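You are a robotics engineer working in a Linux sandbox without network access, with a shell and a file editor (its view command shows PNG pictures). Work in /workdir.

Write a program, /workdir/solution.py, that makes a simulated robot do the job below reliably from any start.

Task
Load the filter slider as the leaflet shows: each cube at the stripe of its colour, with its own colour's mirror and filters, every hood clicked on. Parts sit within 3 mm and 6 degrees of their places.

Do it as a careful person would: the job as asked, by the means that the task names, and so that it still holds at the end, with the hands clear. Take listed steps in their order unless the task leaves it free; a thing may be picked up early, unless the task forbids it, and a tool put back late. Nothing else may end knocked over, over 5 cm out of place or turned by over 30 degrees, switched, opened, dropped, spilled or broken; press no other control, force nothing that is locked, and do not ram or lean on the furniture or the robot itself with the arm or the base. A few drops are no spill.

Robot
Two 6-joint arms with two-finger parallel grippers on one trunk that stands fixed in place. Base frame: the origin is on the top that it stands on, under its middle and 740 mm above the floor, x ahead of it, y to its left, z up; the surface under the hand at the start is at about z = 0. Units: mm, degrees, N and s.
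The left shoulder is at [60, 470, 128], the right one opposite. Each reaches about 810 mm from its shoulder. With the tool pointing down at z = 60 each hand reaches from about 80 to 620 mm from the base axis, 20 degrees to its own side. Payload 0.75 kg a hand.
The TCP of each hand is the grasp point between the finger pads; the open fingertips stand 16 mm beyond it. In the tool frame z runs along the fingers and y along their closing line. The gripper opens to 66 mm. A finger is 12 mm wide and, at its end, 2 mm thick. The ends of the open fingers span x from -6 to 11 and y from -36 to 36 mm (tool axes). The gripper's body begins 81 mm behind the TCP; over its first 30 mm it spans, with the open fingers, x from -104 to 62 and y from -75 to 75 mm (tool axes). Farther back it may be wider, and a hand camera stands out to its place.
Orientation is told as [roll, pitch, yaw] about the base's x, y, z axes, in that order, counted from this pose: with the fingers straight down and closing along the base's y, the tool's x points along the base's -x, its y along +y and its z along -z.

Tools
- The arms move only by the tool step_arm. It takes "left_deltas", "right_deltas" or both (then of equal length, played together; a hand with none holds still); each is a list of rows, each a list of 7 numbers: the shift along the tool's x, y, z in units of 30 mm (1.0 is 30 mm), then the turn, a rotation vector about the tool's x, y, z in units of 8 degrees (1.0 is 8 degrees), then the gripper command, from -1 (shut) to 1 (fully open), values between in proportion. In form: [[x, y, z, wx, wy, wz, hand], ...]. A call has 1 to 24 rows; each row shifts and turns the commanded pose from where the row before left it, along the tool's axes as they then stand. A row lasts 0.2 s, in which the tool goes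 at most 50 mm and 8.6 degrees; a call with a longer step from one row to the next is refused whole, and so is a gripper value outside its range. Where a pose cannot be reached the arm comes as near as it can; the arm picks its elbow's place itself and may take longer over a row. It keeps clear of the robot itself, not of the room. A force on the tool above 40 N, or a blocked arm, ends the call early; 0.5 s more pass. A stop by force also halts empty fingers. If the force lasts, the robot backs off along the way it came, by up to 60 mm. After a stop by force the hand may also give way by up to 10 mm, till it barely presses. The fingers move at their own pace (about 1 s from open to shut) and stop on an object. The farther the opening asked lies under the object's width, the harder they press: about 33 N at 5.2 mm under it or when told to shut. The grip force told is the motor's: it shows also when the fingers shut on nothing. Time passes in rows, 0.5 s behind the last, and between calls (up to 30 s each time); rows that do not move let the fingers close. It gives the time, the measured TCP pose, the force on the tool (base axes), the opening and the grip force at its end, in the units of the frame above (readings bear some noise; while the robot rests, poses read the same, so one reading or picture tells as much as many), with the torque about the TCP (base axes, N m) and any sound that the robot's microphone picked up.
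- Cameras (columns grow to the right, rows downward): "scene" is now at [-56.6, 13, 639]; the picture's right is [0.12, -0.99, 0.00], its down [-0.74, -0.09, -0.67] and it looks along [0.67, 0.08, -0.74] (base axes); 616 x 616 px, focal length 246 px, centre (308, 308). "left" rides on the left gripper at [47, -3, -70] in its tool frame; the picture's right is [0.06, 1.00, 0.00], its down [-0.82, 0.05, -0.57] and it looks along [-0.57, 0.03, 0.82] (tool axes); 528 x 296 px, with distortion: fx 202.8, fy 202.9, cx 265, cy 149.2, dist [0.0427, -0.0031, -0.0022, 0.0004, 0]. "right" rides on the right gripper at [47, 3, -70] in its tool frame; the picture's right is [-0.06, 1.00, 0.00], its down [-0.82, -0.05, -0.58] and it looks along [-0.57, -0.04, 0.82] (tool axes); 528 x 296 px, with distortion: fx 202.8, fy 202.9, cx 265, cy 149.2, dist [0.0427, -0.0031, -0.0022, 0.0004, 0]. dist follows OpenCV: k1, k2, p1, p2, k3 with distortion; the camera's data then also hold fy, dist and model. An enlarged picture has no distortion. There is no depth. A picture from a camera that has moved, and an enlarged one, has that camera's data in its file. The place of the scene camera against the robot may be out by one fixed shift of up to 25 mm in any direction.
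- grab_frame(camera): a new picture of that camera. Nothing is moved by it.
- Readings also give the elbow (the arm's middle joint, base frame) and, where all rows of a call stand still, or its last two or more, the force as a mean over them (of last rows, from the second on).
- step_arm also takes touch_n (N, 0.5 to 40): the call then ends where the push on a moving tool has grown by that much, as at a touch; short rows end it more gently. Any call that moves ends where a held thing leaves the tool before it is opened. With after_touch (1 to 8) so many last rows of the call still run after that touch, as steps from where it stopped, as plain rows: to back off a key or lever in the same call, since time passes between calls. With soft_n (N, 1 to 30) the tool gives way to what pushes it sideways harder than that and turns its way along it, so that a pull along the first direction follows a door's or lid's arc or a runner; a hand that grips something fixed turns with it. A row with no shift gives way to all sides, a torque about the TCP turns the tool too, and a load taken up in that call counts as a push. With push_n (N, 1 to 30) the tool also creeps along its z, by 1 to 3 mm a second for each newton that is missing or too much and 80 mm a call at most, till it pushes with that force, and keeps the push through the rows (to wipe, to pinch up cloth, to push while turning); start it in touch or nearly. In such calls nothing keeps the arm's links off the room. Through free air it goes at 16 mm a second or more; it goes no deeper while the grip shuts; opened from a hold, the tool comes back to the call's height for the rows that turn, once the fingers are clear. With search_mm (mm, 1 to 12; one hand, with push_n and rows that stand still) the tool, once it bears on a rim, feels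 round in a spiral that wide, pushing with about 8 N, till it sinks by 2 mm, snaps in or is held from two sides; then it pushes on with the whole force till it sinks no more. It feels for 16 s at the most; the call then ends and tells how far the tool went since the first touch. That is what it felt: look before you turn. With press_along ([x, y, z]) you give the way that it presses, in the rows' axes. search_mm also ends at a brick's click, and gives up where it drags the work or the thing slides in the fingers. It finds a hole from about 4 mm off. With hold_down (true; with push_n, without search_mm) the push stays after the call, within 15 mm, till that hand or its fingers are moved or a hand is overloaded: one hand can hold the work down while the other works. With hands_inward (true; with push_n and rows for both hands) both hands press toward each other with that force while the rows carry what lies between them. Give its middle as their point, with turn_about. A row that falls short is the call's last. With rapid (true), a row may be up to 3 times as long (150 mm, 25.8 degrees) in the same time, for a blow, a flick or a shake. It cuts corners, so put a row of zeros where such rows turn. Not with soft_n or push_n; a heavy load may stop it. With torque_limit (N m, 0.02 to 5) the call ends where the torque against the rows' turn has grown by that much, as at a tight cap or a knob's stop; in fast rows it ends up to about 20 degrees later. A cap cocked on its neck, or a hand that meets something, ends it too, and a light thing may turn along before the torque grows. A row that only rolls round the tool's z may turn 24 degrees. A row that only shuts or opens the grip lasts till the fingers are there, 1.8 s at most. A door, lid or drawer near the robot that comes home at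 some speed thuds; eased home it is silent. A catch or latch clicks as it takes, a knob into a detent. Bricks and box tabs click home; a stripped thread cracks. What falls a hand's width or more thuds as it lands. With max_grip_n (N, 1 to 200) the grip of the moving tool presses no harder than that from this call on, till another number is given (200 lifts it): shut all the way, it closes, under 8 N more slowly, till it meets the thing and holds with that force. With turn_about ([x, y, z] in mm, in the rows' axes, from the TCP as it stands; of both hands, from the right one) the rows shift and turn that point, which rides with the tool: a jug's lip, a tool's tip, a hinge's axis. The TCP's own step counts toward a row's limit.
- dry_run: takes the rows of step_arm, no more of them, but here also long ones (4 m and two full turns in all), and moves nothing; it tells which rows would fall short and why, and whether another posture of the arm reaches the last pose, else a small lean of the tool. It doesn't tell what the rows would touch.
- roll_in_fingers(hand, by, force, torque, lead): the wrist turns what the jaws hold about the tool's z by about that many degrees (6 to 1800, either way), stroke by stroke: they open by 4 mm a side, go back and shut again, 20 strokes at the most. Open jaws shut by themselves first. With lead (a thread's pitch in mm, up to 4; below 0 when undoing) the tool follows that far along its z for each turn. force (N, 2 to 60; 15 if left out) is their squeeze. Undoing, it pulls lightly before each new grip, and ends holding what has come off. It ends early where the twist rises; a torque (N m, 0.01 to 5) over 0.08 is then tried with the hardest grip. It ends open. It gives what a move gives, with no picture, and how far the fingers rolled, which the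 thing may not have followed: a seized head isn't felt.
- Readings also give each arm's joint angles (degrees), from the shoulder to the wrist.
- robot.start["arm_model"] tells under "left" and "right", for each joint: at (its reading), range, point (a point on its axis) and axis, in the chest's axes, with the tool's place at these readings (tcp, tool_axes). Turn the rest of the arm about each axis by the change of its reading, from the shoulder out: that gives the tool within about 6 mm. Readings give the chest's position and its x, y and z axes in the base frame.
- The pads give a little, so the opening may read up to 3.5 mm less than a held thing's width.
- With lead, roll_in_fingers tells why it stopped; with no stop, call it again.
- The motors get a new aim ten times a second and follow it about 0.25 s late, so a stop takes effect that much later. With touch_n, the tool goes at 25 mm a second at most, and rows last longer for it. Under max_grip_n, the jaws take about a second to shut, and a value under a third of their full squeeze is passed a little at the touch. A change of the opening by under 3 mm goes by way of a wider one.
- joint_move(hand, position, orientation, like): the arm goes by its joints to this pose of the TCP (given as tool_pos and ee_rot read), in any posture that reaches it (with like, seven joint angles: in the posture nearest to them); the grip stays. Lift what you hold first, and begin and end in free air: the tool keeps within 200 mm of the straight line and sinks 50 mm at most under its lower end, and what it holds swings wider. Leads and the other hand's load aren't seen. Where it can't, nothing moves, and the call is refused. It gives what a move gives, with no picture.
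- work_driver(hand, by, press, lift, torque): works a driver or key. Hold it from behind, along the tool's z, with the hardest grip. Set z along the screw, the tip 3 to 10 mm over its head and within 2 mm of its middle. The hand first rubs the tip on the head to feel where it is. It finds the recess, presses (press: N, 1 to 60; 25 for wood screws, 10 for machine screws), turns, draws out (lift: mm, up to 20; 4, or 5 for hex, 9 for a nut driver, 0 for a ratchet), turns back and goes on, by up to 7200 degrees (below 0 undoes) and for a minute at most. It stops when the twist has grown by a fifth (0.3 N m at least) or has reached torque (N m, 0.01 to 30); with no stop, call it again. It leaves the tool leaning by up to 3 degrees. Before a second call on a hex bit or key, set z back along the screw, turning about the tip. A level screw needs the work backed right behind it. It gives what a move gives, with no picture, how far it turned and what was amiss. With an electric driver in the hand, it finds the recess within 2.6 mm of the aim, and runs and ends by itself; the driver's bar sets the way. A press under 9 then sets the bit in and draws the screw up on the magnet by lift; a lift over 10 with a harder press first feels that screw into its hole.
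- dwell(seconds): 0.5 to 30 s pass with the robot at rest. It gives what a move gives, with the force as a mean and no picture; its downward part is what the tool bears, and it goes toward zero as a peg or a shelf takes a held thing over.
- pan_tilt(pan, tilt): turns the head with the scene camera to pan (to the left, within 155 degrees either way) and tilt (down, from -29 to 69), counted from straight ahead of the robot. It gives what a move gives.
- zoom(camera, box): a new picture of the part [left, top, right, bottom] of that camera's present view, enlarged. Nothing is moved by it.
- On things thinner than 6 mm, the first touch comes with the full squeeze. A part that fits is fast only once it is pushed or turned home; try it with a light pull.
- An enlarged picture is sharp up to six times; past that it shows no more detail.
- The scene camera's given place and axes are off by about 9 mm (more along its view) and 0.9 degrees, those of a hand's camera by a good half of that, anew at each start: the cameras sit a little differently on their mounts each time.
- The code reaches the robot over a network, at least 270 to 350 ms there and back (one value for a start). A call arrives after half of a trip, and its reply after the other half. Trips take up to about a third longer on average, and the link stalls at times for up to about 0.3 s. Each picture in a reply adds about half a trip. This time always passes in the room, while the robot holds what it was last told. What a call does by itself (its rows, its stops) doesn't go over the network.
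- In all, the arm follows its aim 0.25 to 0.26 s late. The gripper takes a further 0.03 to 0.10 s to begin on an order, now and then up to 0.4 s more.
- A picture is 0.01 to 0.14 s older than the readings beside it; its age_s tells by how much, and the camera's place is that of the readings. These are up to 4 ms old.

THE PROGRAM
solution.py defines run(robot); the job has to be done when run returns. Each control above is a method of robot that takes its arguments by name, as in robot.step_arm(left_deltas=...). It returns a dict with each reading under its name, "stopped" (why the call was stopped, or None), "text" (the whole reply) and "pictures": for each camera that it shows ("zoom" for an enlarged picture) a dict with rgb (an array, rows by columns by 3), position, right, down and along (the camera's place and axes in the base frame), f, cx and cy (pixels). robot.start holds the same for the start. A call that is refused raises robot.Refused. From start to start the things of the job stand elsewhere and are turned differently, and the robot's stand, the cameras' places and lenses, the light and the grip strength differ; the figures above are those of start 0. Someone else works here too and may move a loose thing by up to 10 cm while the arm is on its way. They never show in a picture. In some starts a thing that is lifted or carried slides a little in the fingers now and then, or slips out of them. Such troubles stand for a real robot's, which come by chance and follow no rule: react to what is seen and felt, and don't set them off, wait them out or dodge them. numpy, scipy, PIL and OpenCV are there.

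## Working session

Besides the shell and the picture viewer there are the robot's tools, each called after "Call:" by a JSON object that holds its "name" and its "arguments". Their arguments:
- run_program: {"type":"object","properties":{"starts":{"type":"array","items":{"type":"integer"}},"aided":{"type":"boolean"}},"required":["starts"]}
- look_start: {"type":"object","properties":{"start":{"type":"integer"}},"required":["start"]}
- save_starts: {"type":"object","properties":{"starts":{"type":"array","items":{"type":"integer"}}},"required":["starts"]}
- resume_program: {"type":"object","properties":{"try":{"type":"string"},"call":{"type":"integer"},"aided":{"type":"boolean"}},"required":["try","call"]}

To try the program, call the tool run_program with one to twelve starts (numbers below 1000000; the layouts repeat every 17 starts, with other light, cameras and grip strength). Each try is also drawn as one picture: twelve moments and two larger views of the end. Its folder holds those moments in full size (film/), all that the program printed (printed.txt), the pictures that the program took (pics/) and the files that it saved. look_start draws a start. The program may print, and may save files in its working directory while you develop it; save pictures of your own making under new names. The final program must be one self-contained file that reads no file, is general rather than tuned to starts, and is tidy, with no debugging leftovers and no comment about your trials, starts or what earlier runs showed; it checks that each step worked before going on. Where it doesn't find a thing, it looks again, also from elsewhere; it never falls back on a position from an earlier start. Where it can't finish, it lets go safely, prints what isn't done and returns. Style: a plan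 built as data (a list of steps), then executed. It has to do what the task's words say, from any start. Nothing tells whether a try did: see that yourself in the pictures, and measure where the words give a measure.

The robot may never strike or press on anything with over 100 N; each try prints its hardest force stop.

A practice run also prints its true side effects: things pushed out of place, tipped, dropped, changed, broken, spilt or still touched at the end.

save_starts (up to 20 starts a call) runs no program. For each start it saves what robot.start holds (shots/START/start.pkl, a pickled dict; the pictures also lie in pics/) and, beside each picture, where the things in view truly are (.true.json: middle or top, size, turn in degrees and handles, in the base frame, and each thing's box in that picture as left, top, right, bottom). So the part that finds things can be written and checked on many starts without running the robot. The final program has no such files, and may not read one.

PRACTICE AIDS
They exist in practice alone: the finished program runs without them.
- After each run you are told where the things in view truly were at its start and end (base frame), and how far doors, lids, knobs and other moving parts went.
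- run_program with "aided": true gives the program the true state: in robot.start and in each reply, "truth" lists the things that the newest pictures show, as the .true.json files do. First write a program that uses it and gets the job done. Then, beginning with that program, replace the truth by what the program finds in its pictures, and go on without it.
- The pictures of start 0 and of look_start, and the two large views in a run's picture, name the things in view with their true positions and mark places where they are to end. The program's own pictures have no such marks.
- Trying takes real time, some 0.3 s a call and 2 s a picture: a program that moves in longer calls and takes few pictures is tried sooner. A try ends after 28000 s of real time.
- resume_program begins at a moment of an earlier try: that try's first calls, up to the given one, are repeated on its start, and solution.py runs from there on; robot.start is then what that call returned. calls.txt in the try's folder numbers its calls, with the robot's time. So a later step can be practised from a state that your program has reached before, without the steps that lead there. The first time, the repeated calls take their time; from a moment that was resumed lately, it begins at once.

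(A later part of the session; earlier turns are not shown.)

```bash
cd /workdir; for s in 2 3 11; do echo == $s; grep -E "^[A-Za-z]|settled|entered|  down t|open|seat|SOUND" runs/011_start$s/dev.txt | cut -c1-120 | awk '/entered/{c++; if(c%2==1) next} {print}' | head -60; done
```

```text
== 2
True [-5.23  0.33  6.92  0.24 -0.2  -0.33]
True [  4.98  -3.28 -12.62   0.19   0.04   0.6 ]
CUBE
  down t 38.7 gap 65.9 F [1.3, 0.9, 4.5] [ 0.13  0.14 -1.08  0.16 -0.05 -0.01]
  settled True t 59.9 gap 55.3 F [-0.6, 0.5, -5.7] [-0.12 -0.03 -1.54 -0.05  0.33 -0.04]
  settled True t 59.9 gap 55.3 F [-0.6, 0.5, -5.7] [-0.04 -0.44 -1.6  -0.03  0.53 -0.02]
  entered t 63.0 gap 55.3 F [0.0, -0.2, 9.8] [-0.39 -0.38  3.72  0.06  0.14  0.33]
BLOCKED
  settled True t 76.7 gap 55.3 F [0.6, 0.4, 3.7] [-0.02 -0.18 -0.16 -0.03 -0.    0.22]
  settled True t 76.7 gap 55.3 F [0.6, 0.4, 3.7] [ 0.16 -0.31 -0.33 -0.01  0.25  0.16]
  entered t 80.2 gap 55.3 F [1.6, 7.1, 7.8] [ 0.3  -0.17 -0.59 -0.39  0.04  0.44]
  down t 82.3 gap 55.3 F [-1.8, -9.0, 2.0] [ 0.18 -0.25 -0.46  0.01 -0.07  0.25]
  open t 85.1 gap 66.0 F [-2.5, -7.3, -0.7] [-0.75 -0.77 -0.47 -0.08  0.03 -0.25]
  seat [ 0.07 -0.09 -0.09 -0.06 -0.15  0.  ]
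mirror
  down t 112.4 gap 21.7 F [0.1, -1.4, 3.7] [-0.45 -0.25 -0.23  0.22  0.18  0.09]
  settled True t 134.7 gap 3.7 F [0.2, 0.3, 3.3] [-0.39 -0.31  0.52 -0.09  0.04 -0.33]
  settled True t 134.7 gap 3.7 F [0.2, 0.3, 3.3] [-0.19 -0.17 -0.41 -0.21  0.37 -0.62]
  entered t 138.1 gap 3.7 F [-0.7, -2.9, 4.0] [-0.73 -0.76  0.2  -0.27  0.25  0.39]
  down t 142.4 gap 3.7 F [0.8, -3.4, 15.3] [-1.53 -0.71  4.34 -0.17  0.35  0.42]
  open t 144.2 gap 10.7 F [0.4, -1.3, 3.6] [-0.48 -0.9  -0.96 -0.08  0.25  0.22]
  seat [50.93 59.08  8.99  0.1  -0.27  0.04]
narrow filter
  down t 168.5 gap 21.6 F [1.7, -3.0, 2.1] [ 0.32  0.67  1.31 -0.1   0.12 -0.17]
  settled True t 187.8 gap 4.7 F [0.8, -2.6, 3.7] [-0.1   0.01  1.05  0.02  0.03 -0.15]
  settled True t 187.8 gap 4.7 F [0.8, -2.6, 3.7] [ 0.19 -0.26  0.96  0.28  0.1  -0.39]
  entered t 191.3 gap 4.7 F [1.6, -4.6, 4.3] [ 0.7   0.13 -2.36 -0.61  0.5   0.59]
  down t 195.5 gap 4.7 F [0.7, -1.0, 4.5] [ 0.28  0.41 -2.11  0.08 -0.12  0.33]
  open t 197.3 gap 10.8 F [0.7, -1.6, 3.3] [-0.6  -0.14 -2.59 -0.01  0.08  0.23]
  seat [  5.93 -77.95   9.01  -0.17   0.11   0.76]
wide filter
  down t 217.8 gap 21.9 F [0.7, 0.2, 3.7] [-0.2  -0.3  -0.39 -0.2   0.04  0.05]
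  settled True t 238.6 gap 4.9 F [1.4, -5.4, -3.4] [ 0.31 -0.11  0.05  0.06 -0.15  0.19]
  settled True t 243.1 gap 4.9 F [2.6, -4.7, 3.8] [-0.59  0.13  1.29  0.04 -0.15 -0.11]
  entered t 246.0 gap 4.9 F [-0.9, -1.1, 4.3] [-0.7   0.1   0.56 -0.66  0.95  0.28]
  down t 250.7 gap 4.9 F [0.7, -0.8, 3.1] [-0.59 -0.16  0.31 -0.09  0.13 -0.17]
  open t 252.5 gap 10.6 F [-2.7, 4.9, 1.4] [-0.92 -0.26 -0.5  -0.1  -0.07 -0.16]
  seat [77.87  5.88  8.94  0.22 -0.32  0.08]
HOOD
  down t 281.8 gap 66.0 F [-2.5, -2.2, 1.5] [-0.4   0.69  1.46 -0.16  0.2  -0.  ]
  settled True t 303.2 gap 55.0 F [1.2, 3.6, 3.0] [-0.4   0.02 -1.06 -0.04  0.03  0.01]
  settled True t 305.3 gap 55.0 F [0.9, 3.9, 2.1] [ 0.28  0.06 -1.93  0.13 -0.49 -0.1 ]
== 3
True [-2.98  1.   -9.44  0.09  0.13 -0.21]
True [-5.73 -1.48  0.86  0.14 -0.02 -0.07]
CUBE
== 11
True [ -1.32  -3.62 -20.79   0.31  -0.14  -0.68]
True [-2.66  3.87  2.92 -0.14 -0.14  0.39]
CUBE
  down t 32.7 gap 66.1 F [1.1, 2.5, 4.3] [-0.63  0.62 -0.54 -0.13 -0.09 -0.13]
  settled True t 51.5 gap 55.6 F [0.4, 4.2, 2.3] [-0.31 -0.3  -0.16  0.08 -0.   -0.25]
  settled True t 56.0 gap 55.6 F [-1.7, -3.0, 2.0] [-0.53  0.03 -1.39  0.02  0.18 -0.04]
  entered t 58.4 gap 55.6 F [-0.2, 1.5, 3.2] [-0.42  0.31  2.32 -0.35  0.28  0.09]
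  down t 60.8 gap 55.6 F [-1.0, -5.2, 0.3] [ 0.01  0.12 -0.78 -0.15  0.08 -0.  ]
  open t 62.9 gap 66.0 F [-1.4, -4.5, 2.1] [ 0.38  0.61 -0.79  0.05 -0.12 -0.29]
  seat [ 0.27  0.22 -0.23  0.01 -0.2  -0.03]
mirror
  down t 92.1 gap 21.8 F [1.0, -1.4, 4.5] [ 0.68 -0.01  0.24 -0.01  0.15 -0.03]
  settled True t 110.4 gap 3.7 F [0.4, -3.2, 3.8] [ 0.22 -0.09  0.16 -0.23  0.06 -0.14]
  settled True t 112.4 gap 3.7 F [0.0, -3.2, 3.0] [-0.13 -0.5  -0.27 -0.37 -0.31  0.03]
  entered t 115.0 gap 3.7 F [0.8, 3.2, 2.4] [-0.95  0.13 -0.11 -0.11  0.42  0.08]
  down t 119.4 gap 3.7 F [-0.2, -0.9, 10.5] [-0.92  0.73  3.69  0.4   0.07  0.45]
  open t 121.2 gap 11.0 F [1.9, -7.4, 8.5] [-0.64  1.15  0.89  0.42  0.06  0.07]
  seat [-4.27  4.19  8.98 -0.19 -0.1  -0.64]
narrow filter
  down t 141.1 gap 21.8 F [0.3, 0.0, 4.9] [-0.41 -0.33  0.13  0.05  0.05  0.24]
  settled True t 161.3 gap 4.8 F [0.2, 0.3, 3.3] [ 0.43  0.2  -0.65 -0.11 -0.18 -0.1 ]
  settled True t 161.3 gap 4.8 F [0.2, 0.3, 3.3] [-0.01  0.09 -0.45 -0.14 -0.22 -0.22]
  entered t 164.6 gap 4.8 F [0.8, -2.1, 4.1] [-0.93  0.32  1.45  0.31  0.17 -0.3 ]
  down t 169.2 gap 4.8 F [-0.1, -2.2, 11.3] [-1.37 -0.31  2.79  0.05  0.12  0.2 ]
  open t 171.0 gap 10.7 F [-0.2, -2.1, 4.7] [-1.42 -0.46  0.39  0.04  0.11 -0.19]
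  seat [ 5.84 -0.37  8.98 -0.02 -0.18  0.2 ]
wide filter
  down t 193.2 gap 22.1 F [0.8, -0.9, 5.1] [ 0.04 -0.59 -0.03  0.1  -0.02 -0.3 ]
  settled True t 212.7 gap 4.9 F [-0.2, -4.2, 4.1] [ 0.15  0.24 -2.08 -0.08 -0.33  0.01]
  settled True t 212.7 gap 4.9 F [-0.2, -4.2, 4.1] [ 0.42 -0.14 -1.53 -0.22 -0.64  0.44]
  entered t 215.9 gap 4.9 F [-1.2, 2.1, 2.8] [-1.41 -0.18 -0.49  0.23  1.1  -0.4 ]
  down t 220.4 gap 4.9 F [-0.1, -1.7, 10.4] [-0.58 -0.33  2.19  0.16  0.13  0.3 ]
  open t 222.2 gap 10.8 F [0.6, -2.1, 7.3] [-0.56 -0.45  0.71  0.06  0.12  0.01]
  seat [ 0.01  5.96  9.    0.5   0.01 -0.47]
HOOD
  down t 247.2 gap 66.0 F [1.9, 1.9, 4.4] [-0.14 -0.05  0.78 -0.09  0.12 -0.07]
  settled True t 266.7 gap 55.0 F [1.9, 2.5, 2.4] [ 0.06 -0.16 -2.05  0.09 -0.12  0.03]
  settled True t 266.7 gap 55.0 F [1.9, 2.5, 2.4] [ 0.44  0.09 -2.04  0.01 -0.18 -0.16]
  entered t 269.8 gap 55.0 F [-1.2, -6.9, -0.4] [ 0.03 -0.18 -0.29 -0.11 -0.19  0.46]
    SOUND heard: snap
  down t 274.0 gap 55.0 F [1.8, 6.8, 11.0] [-0.36  0.08  0.44  0.09 -0.09  0.02]
  open t 276.2 gap 66.2 F [0.4, 2.3, 5.3] [-0.67 -0.14 -1.45  0.09  0.01  0.12]
  seat [-0.4   6.05  9.15 -0.19 -0.11 -0.08]
```

```bash
cd /workdir && ls && wc -l src/*.py dev/*.py
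```

```text
dev
pics
runs
shots
solution.py
src
start0
tmp
   83 src/a_base.py
  138 src/b_shapes.py
  234 src/c_fit.py
  207 src/d_arm.py
  134 src/e_world.py
    4 dev/build.py
   57 dev/devlog.py
   26 dev/exp1.py
   16 dev/exp2.py
   33 dev/exp3.py
   59 dev/hooks.py
   16 dev/kin.py
   79 dev/pm.py
   52 dev/proto.py
 1138 total
```

```bash
cd /workdir && cat src/a_base.py src/b_shapes.py
```

```text
"""Loads the filter slider as its leaflet shows: cubes, mirrors, narrow filters, wide filters, hoods.

The arms are soft and their readings are degrees off, so every grip and every insertion is steered by
the hand camera: edge models of the held part and of its seat are fitted to the same picture.
Lengths are in mm; a pose is a 4 x 4 matrix; a twist is (shift, rotation vector in radians).
"""
import itertools
from collections import namedtuple

import cv2
import numpy as np
from scipy.spatial import ConvexHull
from scipy.spatial.transform import Rotation

DEG = np.pi / 180


class Trouble(Exception):
    """A step did not work out; the text says what was seen or felt."""


# ---------------------------------------------------------------- poses

def pose(pos=(0, 0, 0), rot=None):
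    out = np.eye(4)
    out[:3, 3] = pos
    if rot is not None:
        out[:3, :3] = rot
    return out


def shift(x=0.0, y=0.0, z=0.0):
    return pose((x, y, z))


def turn(axis, degrees):
    i, j = {'x': (1, 2), 'y': (2, 0), 'z': (0, 1)}[axis]
    out = np.eye(4)
    out[i, i] = out[j, j] = np.cos(degrees * DEG)
    out[j, i] = np.sin(degrees * DEG)
    out[i, j] = -out[j, i]
    return out


def flat(x, y, yaw, z=0.0):
    return shift(x, y, z) @ turn('z', yaw)


def inv(t):
    return pose(-t[:3, :3].T @ t[:3, 3], t[:3, :3].T)


def exp(twist):
    return pose(twist[:3], Rotation.from_rotvec(twist[3:]).as_matrix())


def log(t):
    return np.r_[t[:3, 3], Rotation.from_matrix(t[:3, :3]).as_rotvec()]


def apply(t, points):
    return np.asarray(points, float) @ t[:3, :3].T + t[:3, 3]


def yaw_of(t):
    return np.arctan2(t[1, 0], t[0, 0]) / DEG


def lean_of(t):
    return np.arccos(np.clip(t[2, 2], -1, 1)) / DEG


def wrap(degrees, period=360.0):
    return (degrees + period / 2) % period - period / 2


def norm(v):
    return float(np.linalg.norm(v))


def spread(x, y, z, rx, ry, rz):
    """Standard deviations of a twist, given in mm and degrees."""
    return np.array([x, y, z, rx * DEG, ry * DEG, rz * DEG])
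# ---------------------------------------------------------------- shapes

class Shape:
    """Edge points to be matched in pictures, and the convex solids that hide what lies behind them."""

    def __init__(self, step=1.5):
        self.step = step
        self.points, self.tangents, self.darker = (np.zeros((0, 3)) for _ in range(3))
        self.weights = np.zeros(0)
        self.solids = []

    def extend(self, points, tangents, darker, weights):
        self.points = np.r_[self.points, points]
        self.tangents = np.r_[self.tangents, np.broadcast_to(tangents, points.shape)]
        self.darker = np.r_[self.darker, np.broadcast_to(darker, points.shape)]
        self.weights = np.r_[self.weights, np.broadcast_to(weights, len(points))]

    def line(self, a, b, darker=(0, 0, 0), weight=1.0):
        a, b = np.array(a, float), np.array(b, float)
        length = norm(b - a)
        count = max(1, int((length - 1.5) / self.step))
        along = 0.75 + (np.arange(count) + 0.5) / count * (length - 1.5)
        self.extend(a + np.outer(along, b - a) / length, (b - a) / length, darker, weight)

    def ring(self, outline, z, dark=False, weight=1.0):
        corners = lifted(outline, z)
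        for a, b in zip(corners, np.roll(corners, -1, 0)):
            self.line(a, b, np.cross((0, 0, 1), b - a) / norm(b - a) * dark, weight)

    def solid(self, corners):
        self.solids.append(np.unique(ConvexHull(corners).equations.round(6), axis=0))

    def block(self, outline, low, high, foot=0.3, posts=1.0):
        self.solid(np.r_[lifted(outline, low), lifted(outline, high)])
        self.ring(outline, high)
        if foot:
            self.ring(outline, low, weight=foot)
        for corner in outline if posts else ():
            self.line((*corner, low), (*corner, high), weight=posts)

    def add(self, other, where):
        rot = where[:3, :3].T
        self.extend(apply(where, other.points), other.tangents @ rot, other.darker @ rot, other.weights)
        self.solids += [planes @ inv(where) for planes in other.solids]


def lifted(outline, z):
    return np.c_[outline, np.full(len(outline), float(z))]


def rectangle(length, width, where=np.eye(4)):
    return apply(where, np.array([(-1, -1, 0), (1, -1, 0), (1, 1, 0), (-1, 1, 0)]) * (length, width, 0) / 2)[:, :2]


def keyed(width, cut, where=np.eye(4)):
    """A square with one corner cut off."""
    h = width / 2
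    return apply(where, lifted([(-h, -h), (h - cut, -h), (h, cut - h), (h, h), (-h, h)], 0))[:, :2]


def circle(radius, x=0.0, y=0.0):
    angles = np.arange(16) * np.pi / 8
    return radius * np.c_[np.cos(angles), np.sin(angles)] + (x, y)


COLOURS = ('red', 'green', 'blue')
OPTICS = {'mirror': (34, 5), 'narrow filter': (22, 6), 'wide filter': (29, 6)}
SLIDER_TOP, CUBE_SHOULDER, CUBE_TOP, HOOD_TOP, KNOB_TOP, OPTIC_SHOULDER, OPTIC_TOP = 14, 30, 36, 24.5, 37, 29, 44
POCKETS = [shift(x, 5.9, 9) for x in (78, 0, -78)]
STRIPES = [shift(x, -33.15, SLIDER_TOP + 0.9) for x in (78, 0, -78)]
SLOTS = {'mirror': flat(3.54, -3.54, -45, 6), 'narrow filter': flat(-18.8, 0, 90, 6),
         'wide filter': flat(0, 18.8, 0, 6)}
HOOD_SEAT = shift(z=CUBE_SHOULDER)
RACK_PLACES = [shift(x, y, 5) for y in (-48, 0, 48) for x in (-60, 0, 60)]


def cube_shape():
    shape = Shape()
    shape.block(keyed(56, 6), 2, CUBE_SHOULDER)
    shape.block(keyed(49.2, 2), CUBE_SHOULDER, CUBE_TOP, posts=0)
    for kind, (width, thickness) in OPTICS.items():
        shape.ring(rectangle(width + 1, thickness + 1, SLOTS[kind]), CUBE_TOP, dark=True)
    return shape


def hood_shape():
    shape = Shape()
    shape.block(rectangle(56, 56), 0, HOOD_TOP, foot=0)
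    shape.ring(rectangle(56, 56), 0, dark=True)
    shape.solid(np.r_[lifted(circle(8), HOOD_TOP), lifted(circle(8), KNOB_TOP)])
    shape.ring(circle(8), KNOB_TOP - 1, weight=0.5)
    return shape


def slider_shape():
    shape = Shape(2.5)
    shape.block(rectangle(240, 84), 0, SLIDER_TOP)
    shape.solid(np.r_[lifted(circle(11, 135), 0), lifted(circle(11, 135), 26)])
    for pocket, stripe in zip(POCKETS, STRIPES):
        shape.ring(keyed(57.5, 6.5, pocket), SLIDER_TOP, dark=True)
        shape.ring(rectangle(44, 10, stripe), stripe[2, 3])
    return shape


def rack_shape():
    shape = Shape(4.0)
    shape.block(rectangle(180, 132), 0, 18)
    return shape


def optic_shape(width, thickness):
    shape = Shape(1.0)
    shape.block(rectangle(width, thickness), 1.2, OPTIC_SHOULDER, foot=1.0)
    shape.block(rectangle(16, thickness), OPTIC_SHOULDER, OPTIC_TOP, foot=0)
    return shape


def finger_section(up, gap, side):
    """The corners of a finger `up` mm behind its end, in the frame of the fingertips."""
    near = 5 + 0.224 * up + max(0.0, 0.7 * (up - 56))
    return [(x, side * (gap / 2 + y), -up) for x in (-5 - 0.365 * up, near) for y in (0.1 * up, 1.9 + 0.46 * up)]


def finger_shape(gap):
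    shape = Shape(1.0)
    for side in (1, -1):
        for low, high in ((0, 56), (56, 74)):
            shape.solid(finger_section(low, gap, side) + finger_section(high, gap, side))
        near, far = np.array([4.97, side * (gap / 2 - 0.09), 0]), np.array([-4.97, side * (gap / 2 - 0.09), 0.14])
        outer = near + (0, 1.91 * side, 0)
        shape.line(near, far, (0, side, 0))
        shape.line(far, far + 40 * np.array([-0.365, 0.101 * side, -1]), (0, side, 0))
        shape.line(outer, outer + 22 * np.array([0.19, 0.464 * side, -1]), (-1, 0, 0))
    return shape


SHAPES = {'slider': slider_shape(), 'rack': rack_shape(), 'cube': cube_shape(), 'hood': hood_shape(),
          **{kind: optic_shape(*size) for kind, size in OPTICS.items()}}
```

```bash
cd /workdir && cat src/c_fit.py
```

```text
# ---------------------------------------------------------------- fitting shapes to pictures

class Picture:
    """An undistorted picture; `eye` is the camera's pose in the frame in which bodies are fitted."""

    def __init__(self, data, eye=None):
        self.rgb = data['rgb']
        self.f = float(data['f'])
        self.centre = np.array([data['cx'], data['cy']], float) - 0.5
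        self.told = pose(data['position'], Rotation.from_matrix(
            np.column_stack([data['right'], data['down'], data['along']])).as_matrix())
        self.eye = np.eye(4) if eye is None else eye
        self.size = np.array(self.rgb.shape[1::-1])
        self._blurred = {}

    def blurred(self, sigma):
        if sigma not in self._blurred:
            self._blurred[sigma] = cv2.GaussianBlur(self.rgb.astype(np.float32), (0, 0), sigma)
        return self._blurred[sigma]

    def project(self, local):
        return self.centre + self.f * local[..., :2] / np.maximum(local[..., 2:], 1.0)

    def pixels(self, points):
        return self.project(apply(inv(self.eye), points))

    def inside(self, uv, margin=0.0):
        return ((uv >= margin) & (uv <= self.size - 1 - margin)).all(-1)

    def on_plane(self, uv, frame, z):
        """Where the rays through pixels meet the level z of `frame`, in that frame."""
        eye = inv(frame) @ self.eye
        uv = np.atleast_2d(uv)
        rays = np.c_[(uv - self.centre) / self.f, np.ones(len(uv))] @ eye[:3, :3].T
        return eye[:3, 3] + rays * ((z - eye[2, 3]) / np.minimum(rays[:, 2], -1e-6))[:, None]


class Body:
    """A shape whose pose relative to its parent is sought near `guess`, within `sigma`."""

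    def __init__(self, shape, guess, sigma=None, parent=None, matched=True, margin=0.8):
        self.shape, self.guess, self.sigma, self.parent = shape, guess, sigma, parent
        self.matched = matched and shape is not None
        self.margin = margin
        self.local = guess.copy()
        self.seen = self.found = 0.0

    @property
    def pose(self):
        return self.local if self.parent is None else self.parent.pose @ self.local

    @property
    def share(self):
        """The part of its visible edges that the picture confirms."""
        return self.found / max(self.seen, 1.0)

    def chain(self):
        return [self] + (self.parent.chain() if self.parent else [])


def hidden(points, eye, bodies, owner=None):
    """Which points are covered, seen from `eye`, by the solids of the bodies."""
    out = np.zeros(len(points), bool)
    for body in bodies:
        if body.shape is None:
            continue
        back = inv(body.pose)
        start, ends = apply(back, eye), apply(back, points)
        grown = -0.12 if body is owner else body.margin
        for planes in body.shape.solids:
            at_eye = planes[:, :3] @ start + planes[:, 3] - grown
            slope = ends @ planes[:, :3].T + planes[:, 3] - grown - at_eye
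            cross = -at_eye / np.where(np.abs(slope) < 1e-9, 1e-9, slope)
            enter = np.where(slope < 0, cross, 0.0).max(1)
            leave = np.where(slope >= 0, cross, 1.0).min(1)
            out |= np.maximum(enter, 0.0) < np.minimum(leave, 1.0)
    return out


def edge_samples(picture, body, bodies, where=None):
    """The visible edge points of a body: index, place in the camera, pixel, normal and dark side."""
    shape = body.shape
    where = body.pose if where is None else where
    to_camera = inv(picture.eye) @ where
    local = apply(to_camera, shape.points)
    uv = picture.project(local)
    index = np.flatnonzero((local[:, 2] > 20) & picture.inside(uv, 3))
    kept, body.local = body.local, (where if body.parent is None else inv(body.parent.pose) @ where)
    index = index[~hidden(apply(where, shape.points[index]), picture.eye[:3, 3], bodies, body)]
    body.local = kept
    local, uv = local[index], uv[index]
    along = picture.project(local + shape.tangents[index] @ to_camera[:3, :3].T) - uv
    length = np.linalg.norm(along, axis=1)
    normal = along[:, ::-1] * (1, -1) / np.maximum(length, 1e-6)[:, None]
    inward = picture.project(local + shape.darker[index] @ to_camera[:3, :3].T) - uv
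    side = np.sign((inward * normal).sum(1)) * shape.darker[index].any(1)
    keep = length * local[:, 2] / picture.f > 0.12
    return index[keep], local[keep], uv[keep], normal[keep], side[keep]


def edge_strength(slope, level, side):
    """Contrast of colour slopes; where a side is given, a fall in brightness toward it counts most."""
    plain = np.sqrt((slope ** 2).mean(-1))
    signed = np.maximum(-slope.mean(-1) * side, 0.2 * plain)
    return np.where(side == 0, plain, signed) / (level + 25.0)


def seek_edges(picture, uv, normal, side, reach):
    """Offset along each normal to the likeliest edge within `reach` pixels, and trust in it."""
    step = 1.0 if reach <= 10 else 2.0 if reach <= 22 else 4.0
    half = int(np.ceil(max(reach, 2.5) / step))
    offsets = np.arange(-half - 2, half + 3) * step
    image = picture.blurred(0.7 * step)
    line = uv[:, None] + offsets[:, None] * normal[:, None]
    across = normal[:, None, ::-1] * (1, -1)
    profile = sum(cv2.remap(image, (line + k * step * across).astype(np.float32), None, cv2.INTER_LINEAR,
                            borderMode=cv2.BORDER_REPLICATE) for k in (-1.5, 0.0, 1.5)) / 3
    level = profile.mean((1, 2))[:, None]
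    strength = edge_strength((profile[:, 2:] - profile[:, :-2]) / 2, level, side[:, None])
    left, mid, right = strength[:, :-2], strength[:, 1:-1], strength[:, 2:]
    peak = (mid >= left) & (mid > right) & (mid > 0.012)
    trust = mid / (mid + 0.035)
    score = peak * trust * np.exp(-0.5 * (offsets[2:-2] / (0.6 * half * step)) ** 2)
    rows, best = np.arange(len(uv)), score.argmax(1)
    left, mid, right = left[rows, best], mid[rows, best], right[rows, best]
    fine = 0.5 * (left - right) / np.minimum(left - 2 * mid + right, -1e-9)
    return offsets[2:-2][best] + step * np.clip(fine, -0.5, 0.5), trust[rows, best] * peak[rows, best]


def match(pictures, bodies, free, reach):
    """Edge residuals in pixels, their derivatives by the free bodies' twists, weights and scales."""
    blocks = []
    for body in bodies:
        body.seen = body.found = 0.0
        for picture in pictures if body.matched else ():
            index, local, uv, normal, side = edge_samples(picture, body, bodies)
            if not len(index):
                continue
            per_mm = picture.f / np.median(local[:, 2])
            offset, trust = seek_edges(picture, uv, normal, side, reach * per_mm)
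            pull = np.c_[normal, -(normal * local[:, :2]).sum(1) / local[:, 2]] * (picture.f / local[:, 2:])
            jacobian = np.zeros((len(index), 6 * len(free)))
            for link in body.chain():
                if link in free:
                    frame = inv(picture.eye) @ link.pose
                    force = pull @ frame[:3, :3]
                    k = 6 * free.index(link)
                    jacobian[:, k:k + 6] = np.c_[force, np.cross(apply(inv(frame), local), force)]
            weight = body.shape.weights[index]
            body.seen += weight.sum()
            body.found += weight[(trust > 0.25) & (np.abs(offset) < max(1.1, 0.25 * per_mm))].sum()
            blocks.append((offset, jacobian, trust * weight, np.full(len(index), max(0.6, 0.3 * reach * per_mm))))
    return [np.concatenate(column) for column in zip(*blocks)] if blocks else None


def fit(pictures, bodies, reaches=(3.0, 2.0, 1.2, 0.7, 0.5, 0.4)):
    """Moves the bodies onto the pictures' edges, looking for them within shrinking reaches (mm)."""
    free = [body for body in bodies if body.sigma is not None]
    prior = np.concatenate([body.sigma for body in free]) ** -2.0
    for reach in reaches:
        found = match(pictures, bodies, free, reach)
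        if found is None:
            return
        offset, jacobian, weight, scale = found
        drift = np.concatenate([log(inv(body.guess) @ body.local) for body in free])
        step = np.zeros(len(prior))
        for softness in (2.0, 1.4, 1.0, 1.0):
            robust = weight / (1 + ((offset - jacobian @ step) / (softness * scale)) ** 2) ** 2 / (2 * scale) ** 2
            normal = jacobian.T @ (jacobian * robust[:, None]) + np.diag(prior)
            step = np.linalg.solve(normal, jacobian.T @ (robust * offset) - prior * drift)
        for k, body in enumerate(free):
            body.local = body.local @ exp(step[6 * k:6 * k + 6])
    match(pictures, bodies, [], reaches[-1])


def response_maps(picture, tolerance):
    """For 16 directions, how clear an edge lies within `tolerance` pixels: signed maps, then plain ones."""
    scale = min(1.0, 1.5 / tolerance)
    image = cv2.resize(picture.blurred(0.7), None, fx=scale, fy=scale, interpolation=cv2.INTER_AREA)
    dx, dy = (cv2.Sobel(image, cv2.CV_32F, *order) / 8 for order in ((1, 0), (0, 1)))
    level = cv2.blur(image.mean(2), (5, 5))
    whole = np.sqrt((dx ** 2 + dy ** 2).mean(2)) / (level + 25.0) + 1e-6
    maps = []
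    for side, k in itertools.product((1, 0), range(16)):
        strength = edge_strength(dx * np.cos(k * np.pi / 8) + dy * np.sin(k * np.pi / 8), level, np.array(side))
        value = (strength / (strength + 0.05) * (strength / whole) ** 6).astype(np.float32)
        maps.append(0.7 * cv2.dilate(value, np.ones((3, 3), np.uint8)) + 0.3 * value)
    return np.array(maps), scale


def sweep(picture, body, bodies, radius, yaws, step, count=4):
    """The best few poses of a body among those shifted and turned in its own plane."""
    start = body.pose
    per_mm = picture.f / max(apply(inv(picture.eye), start[:3, 3])[2], 30.0)
    maps, scale = response_maps(picture, max(0.6 * step * per_mm, 1.0))
    ticks = np.arange(-int(radius / step), int(radius / step) + 1) * step
    grid = np.array([(x, y, 0.0) for x in ticks for y in ticks if np.hypot(x, y) <= radius + step / 2])
    moves = grid @ (inv(picture.eye) @ start)[:3, :3].T
    rated = []
    for yaw in yaws:
        index, local, uv, normal, side = edge_samples(picture, body, bodies, start @ turn('z', yaw))
        if len(index) < 12:
            continue
        some = slice(None, None, max(1, len(index) // 130))
        facing = normal[some] * np.where(side[some] == 0, 1, side[some])[:, None]
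        layer = np.rint(np.arctan2(facing[:, 1], facing[:, 0]) * 8 / np.pi).astype(int) % 16 + 16 * (side[some] == 0)
        at = np.rint((picture.project(local[some] + moves[:, None]) + 0.5) * scale - 0.5).astype(int)
        within = ((at >= 0) & (at < maps.shape[:0:-1])).all(-1)
        at *= within[..., None]
        weight = body.shape.weights[index[some]]
        score = (maps[layer, at[..., 1], at[..., 0]] * within) @ weight / weight.sum()
        rated += [(score[k], grid[k], yaw) for k in np.argsort(-score)[:12]]
    best = []
    for _, offset, yaw in sorted(rated, key=lambda item: -item[0]):
        if len(best) < count and all(norm(offset - o) > 2.2 * step or abs(wrap(yaw - y)) > 15 for o, y in best):
            best.append((offset, yaw))
    return [flat(offset[0], offset[1], yaw) for offset, yaw in best]


def locate(pictures, body, bodies, radius, yaws, step=2.0, count=4):
    """Searches for a body round its guess and leaves all bodies at the best fit."""
    before, guess, best = [other.local for other in bodies], body.guess, None
    origin = body.local
    for move in sweep(pictures[0], body, bodies, radius, yaws, step, count):
        for other, local in zip(bodies, before):
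            other.local = local
        body.guess = body.local = origin @ move
        fit(pictures, bodies, (1.5 * step, step, 0.6 * step, 0.9, 0.6, 0.4))
        merit = sum(other.found - 0.3 * other.seen for other in bodies if body in other.chain())
        if best is None or merit > best[0]:
            best = (merit, body.guess, [(other.local, other.seen, other.found) for other in bodies])
    body.guess = guess if best is None else best[1]
    for other, state in zip(bodies, best[2] if best else [(local, 0.0, 0.0) for local in before]):
        other.local, other.seen, other.found = state
```

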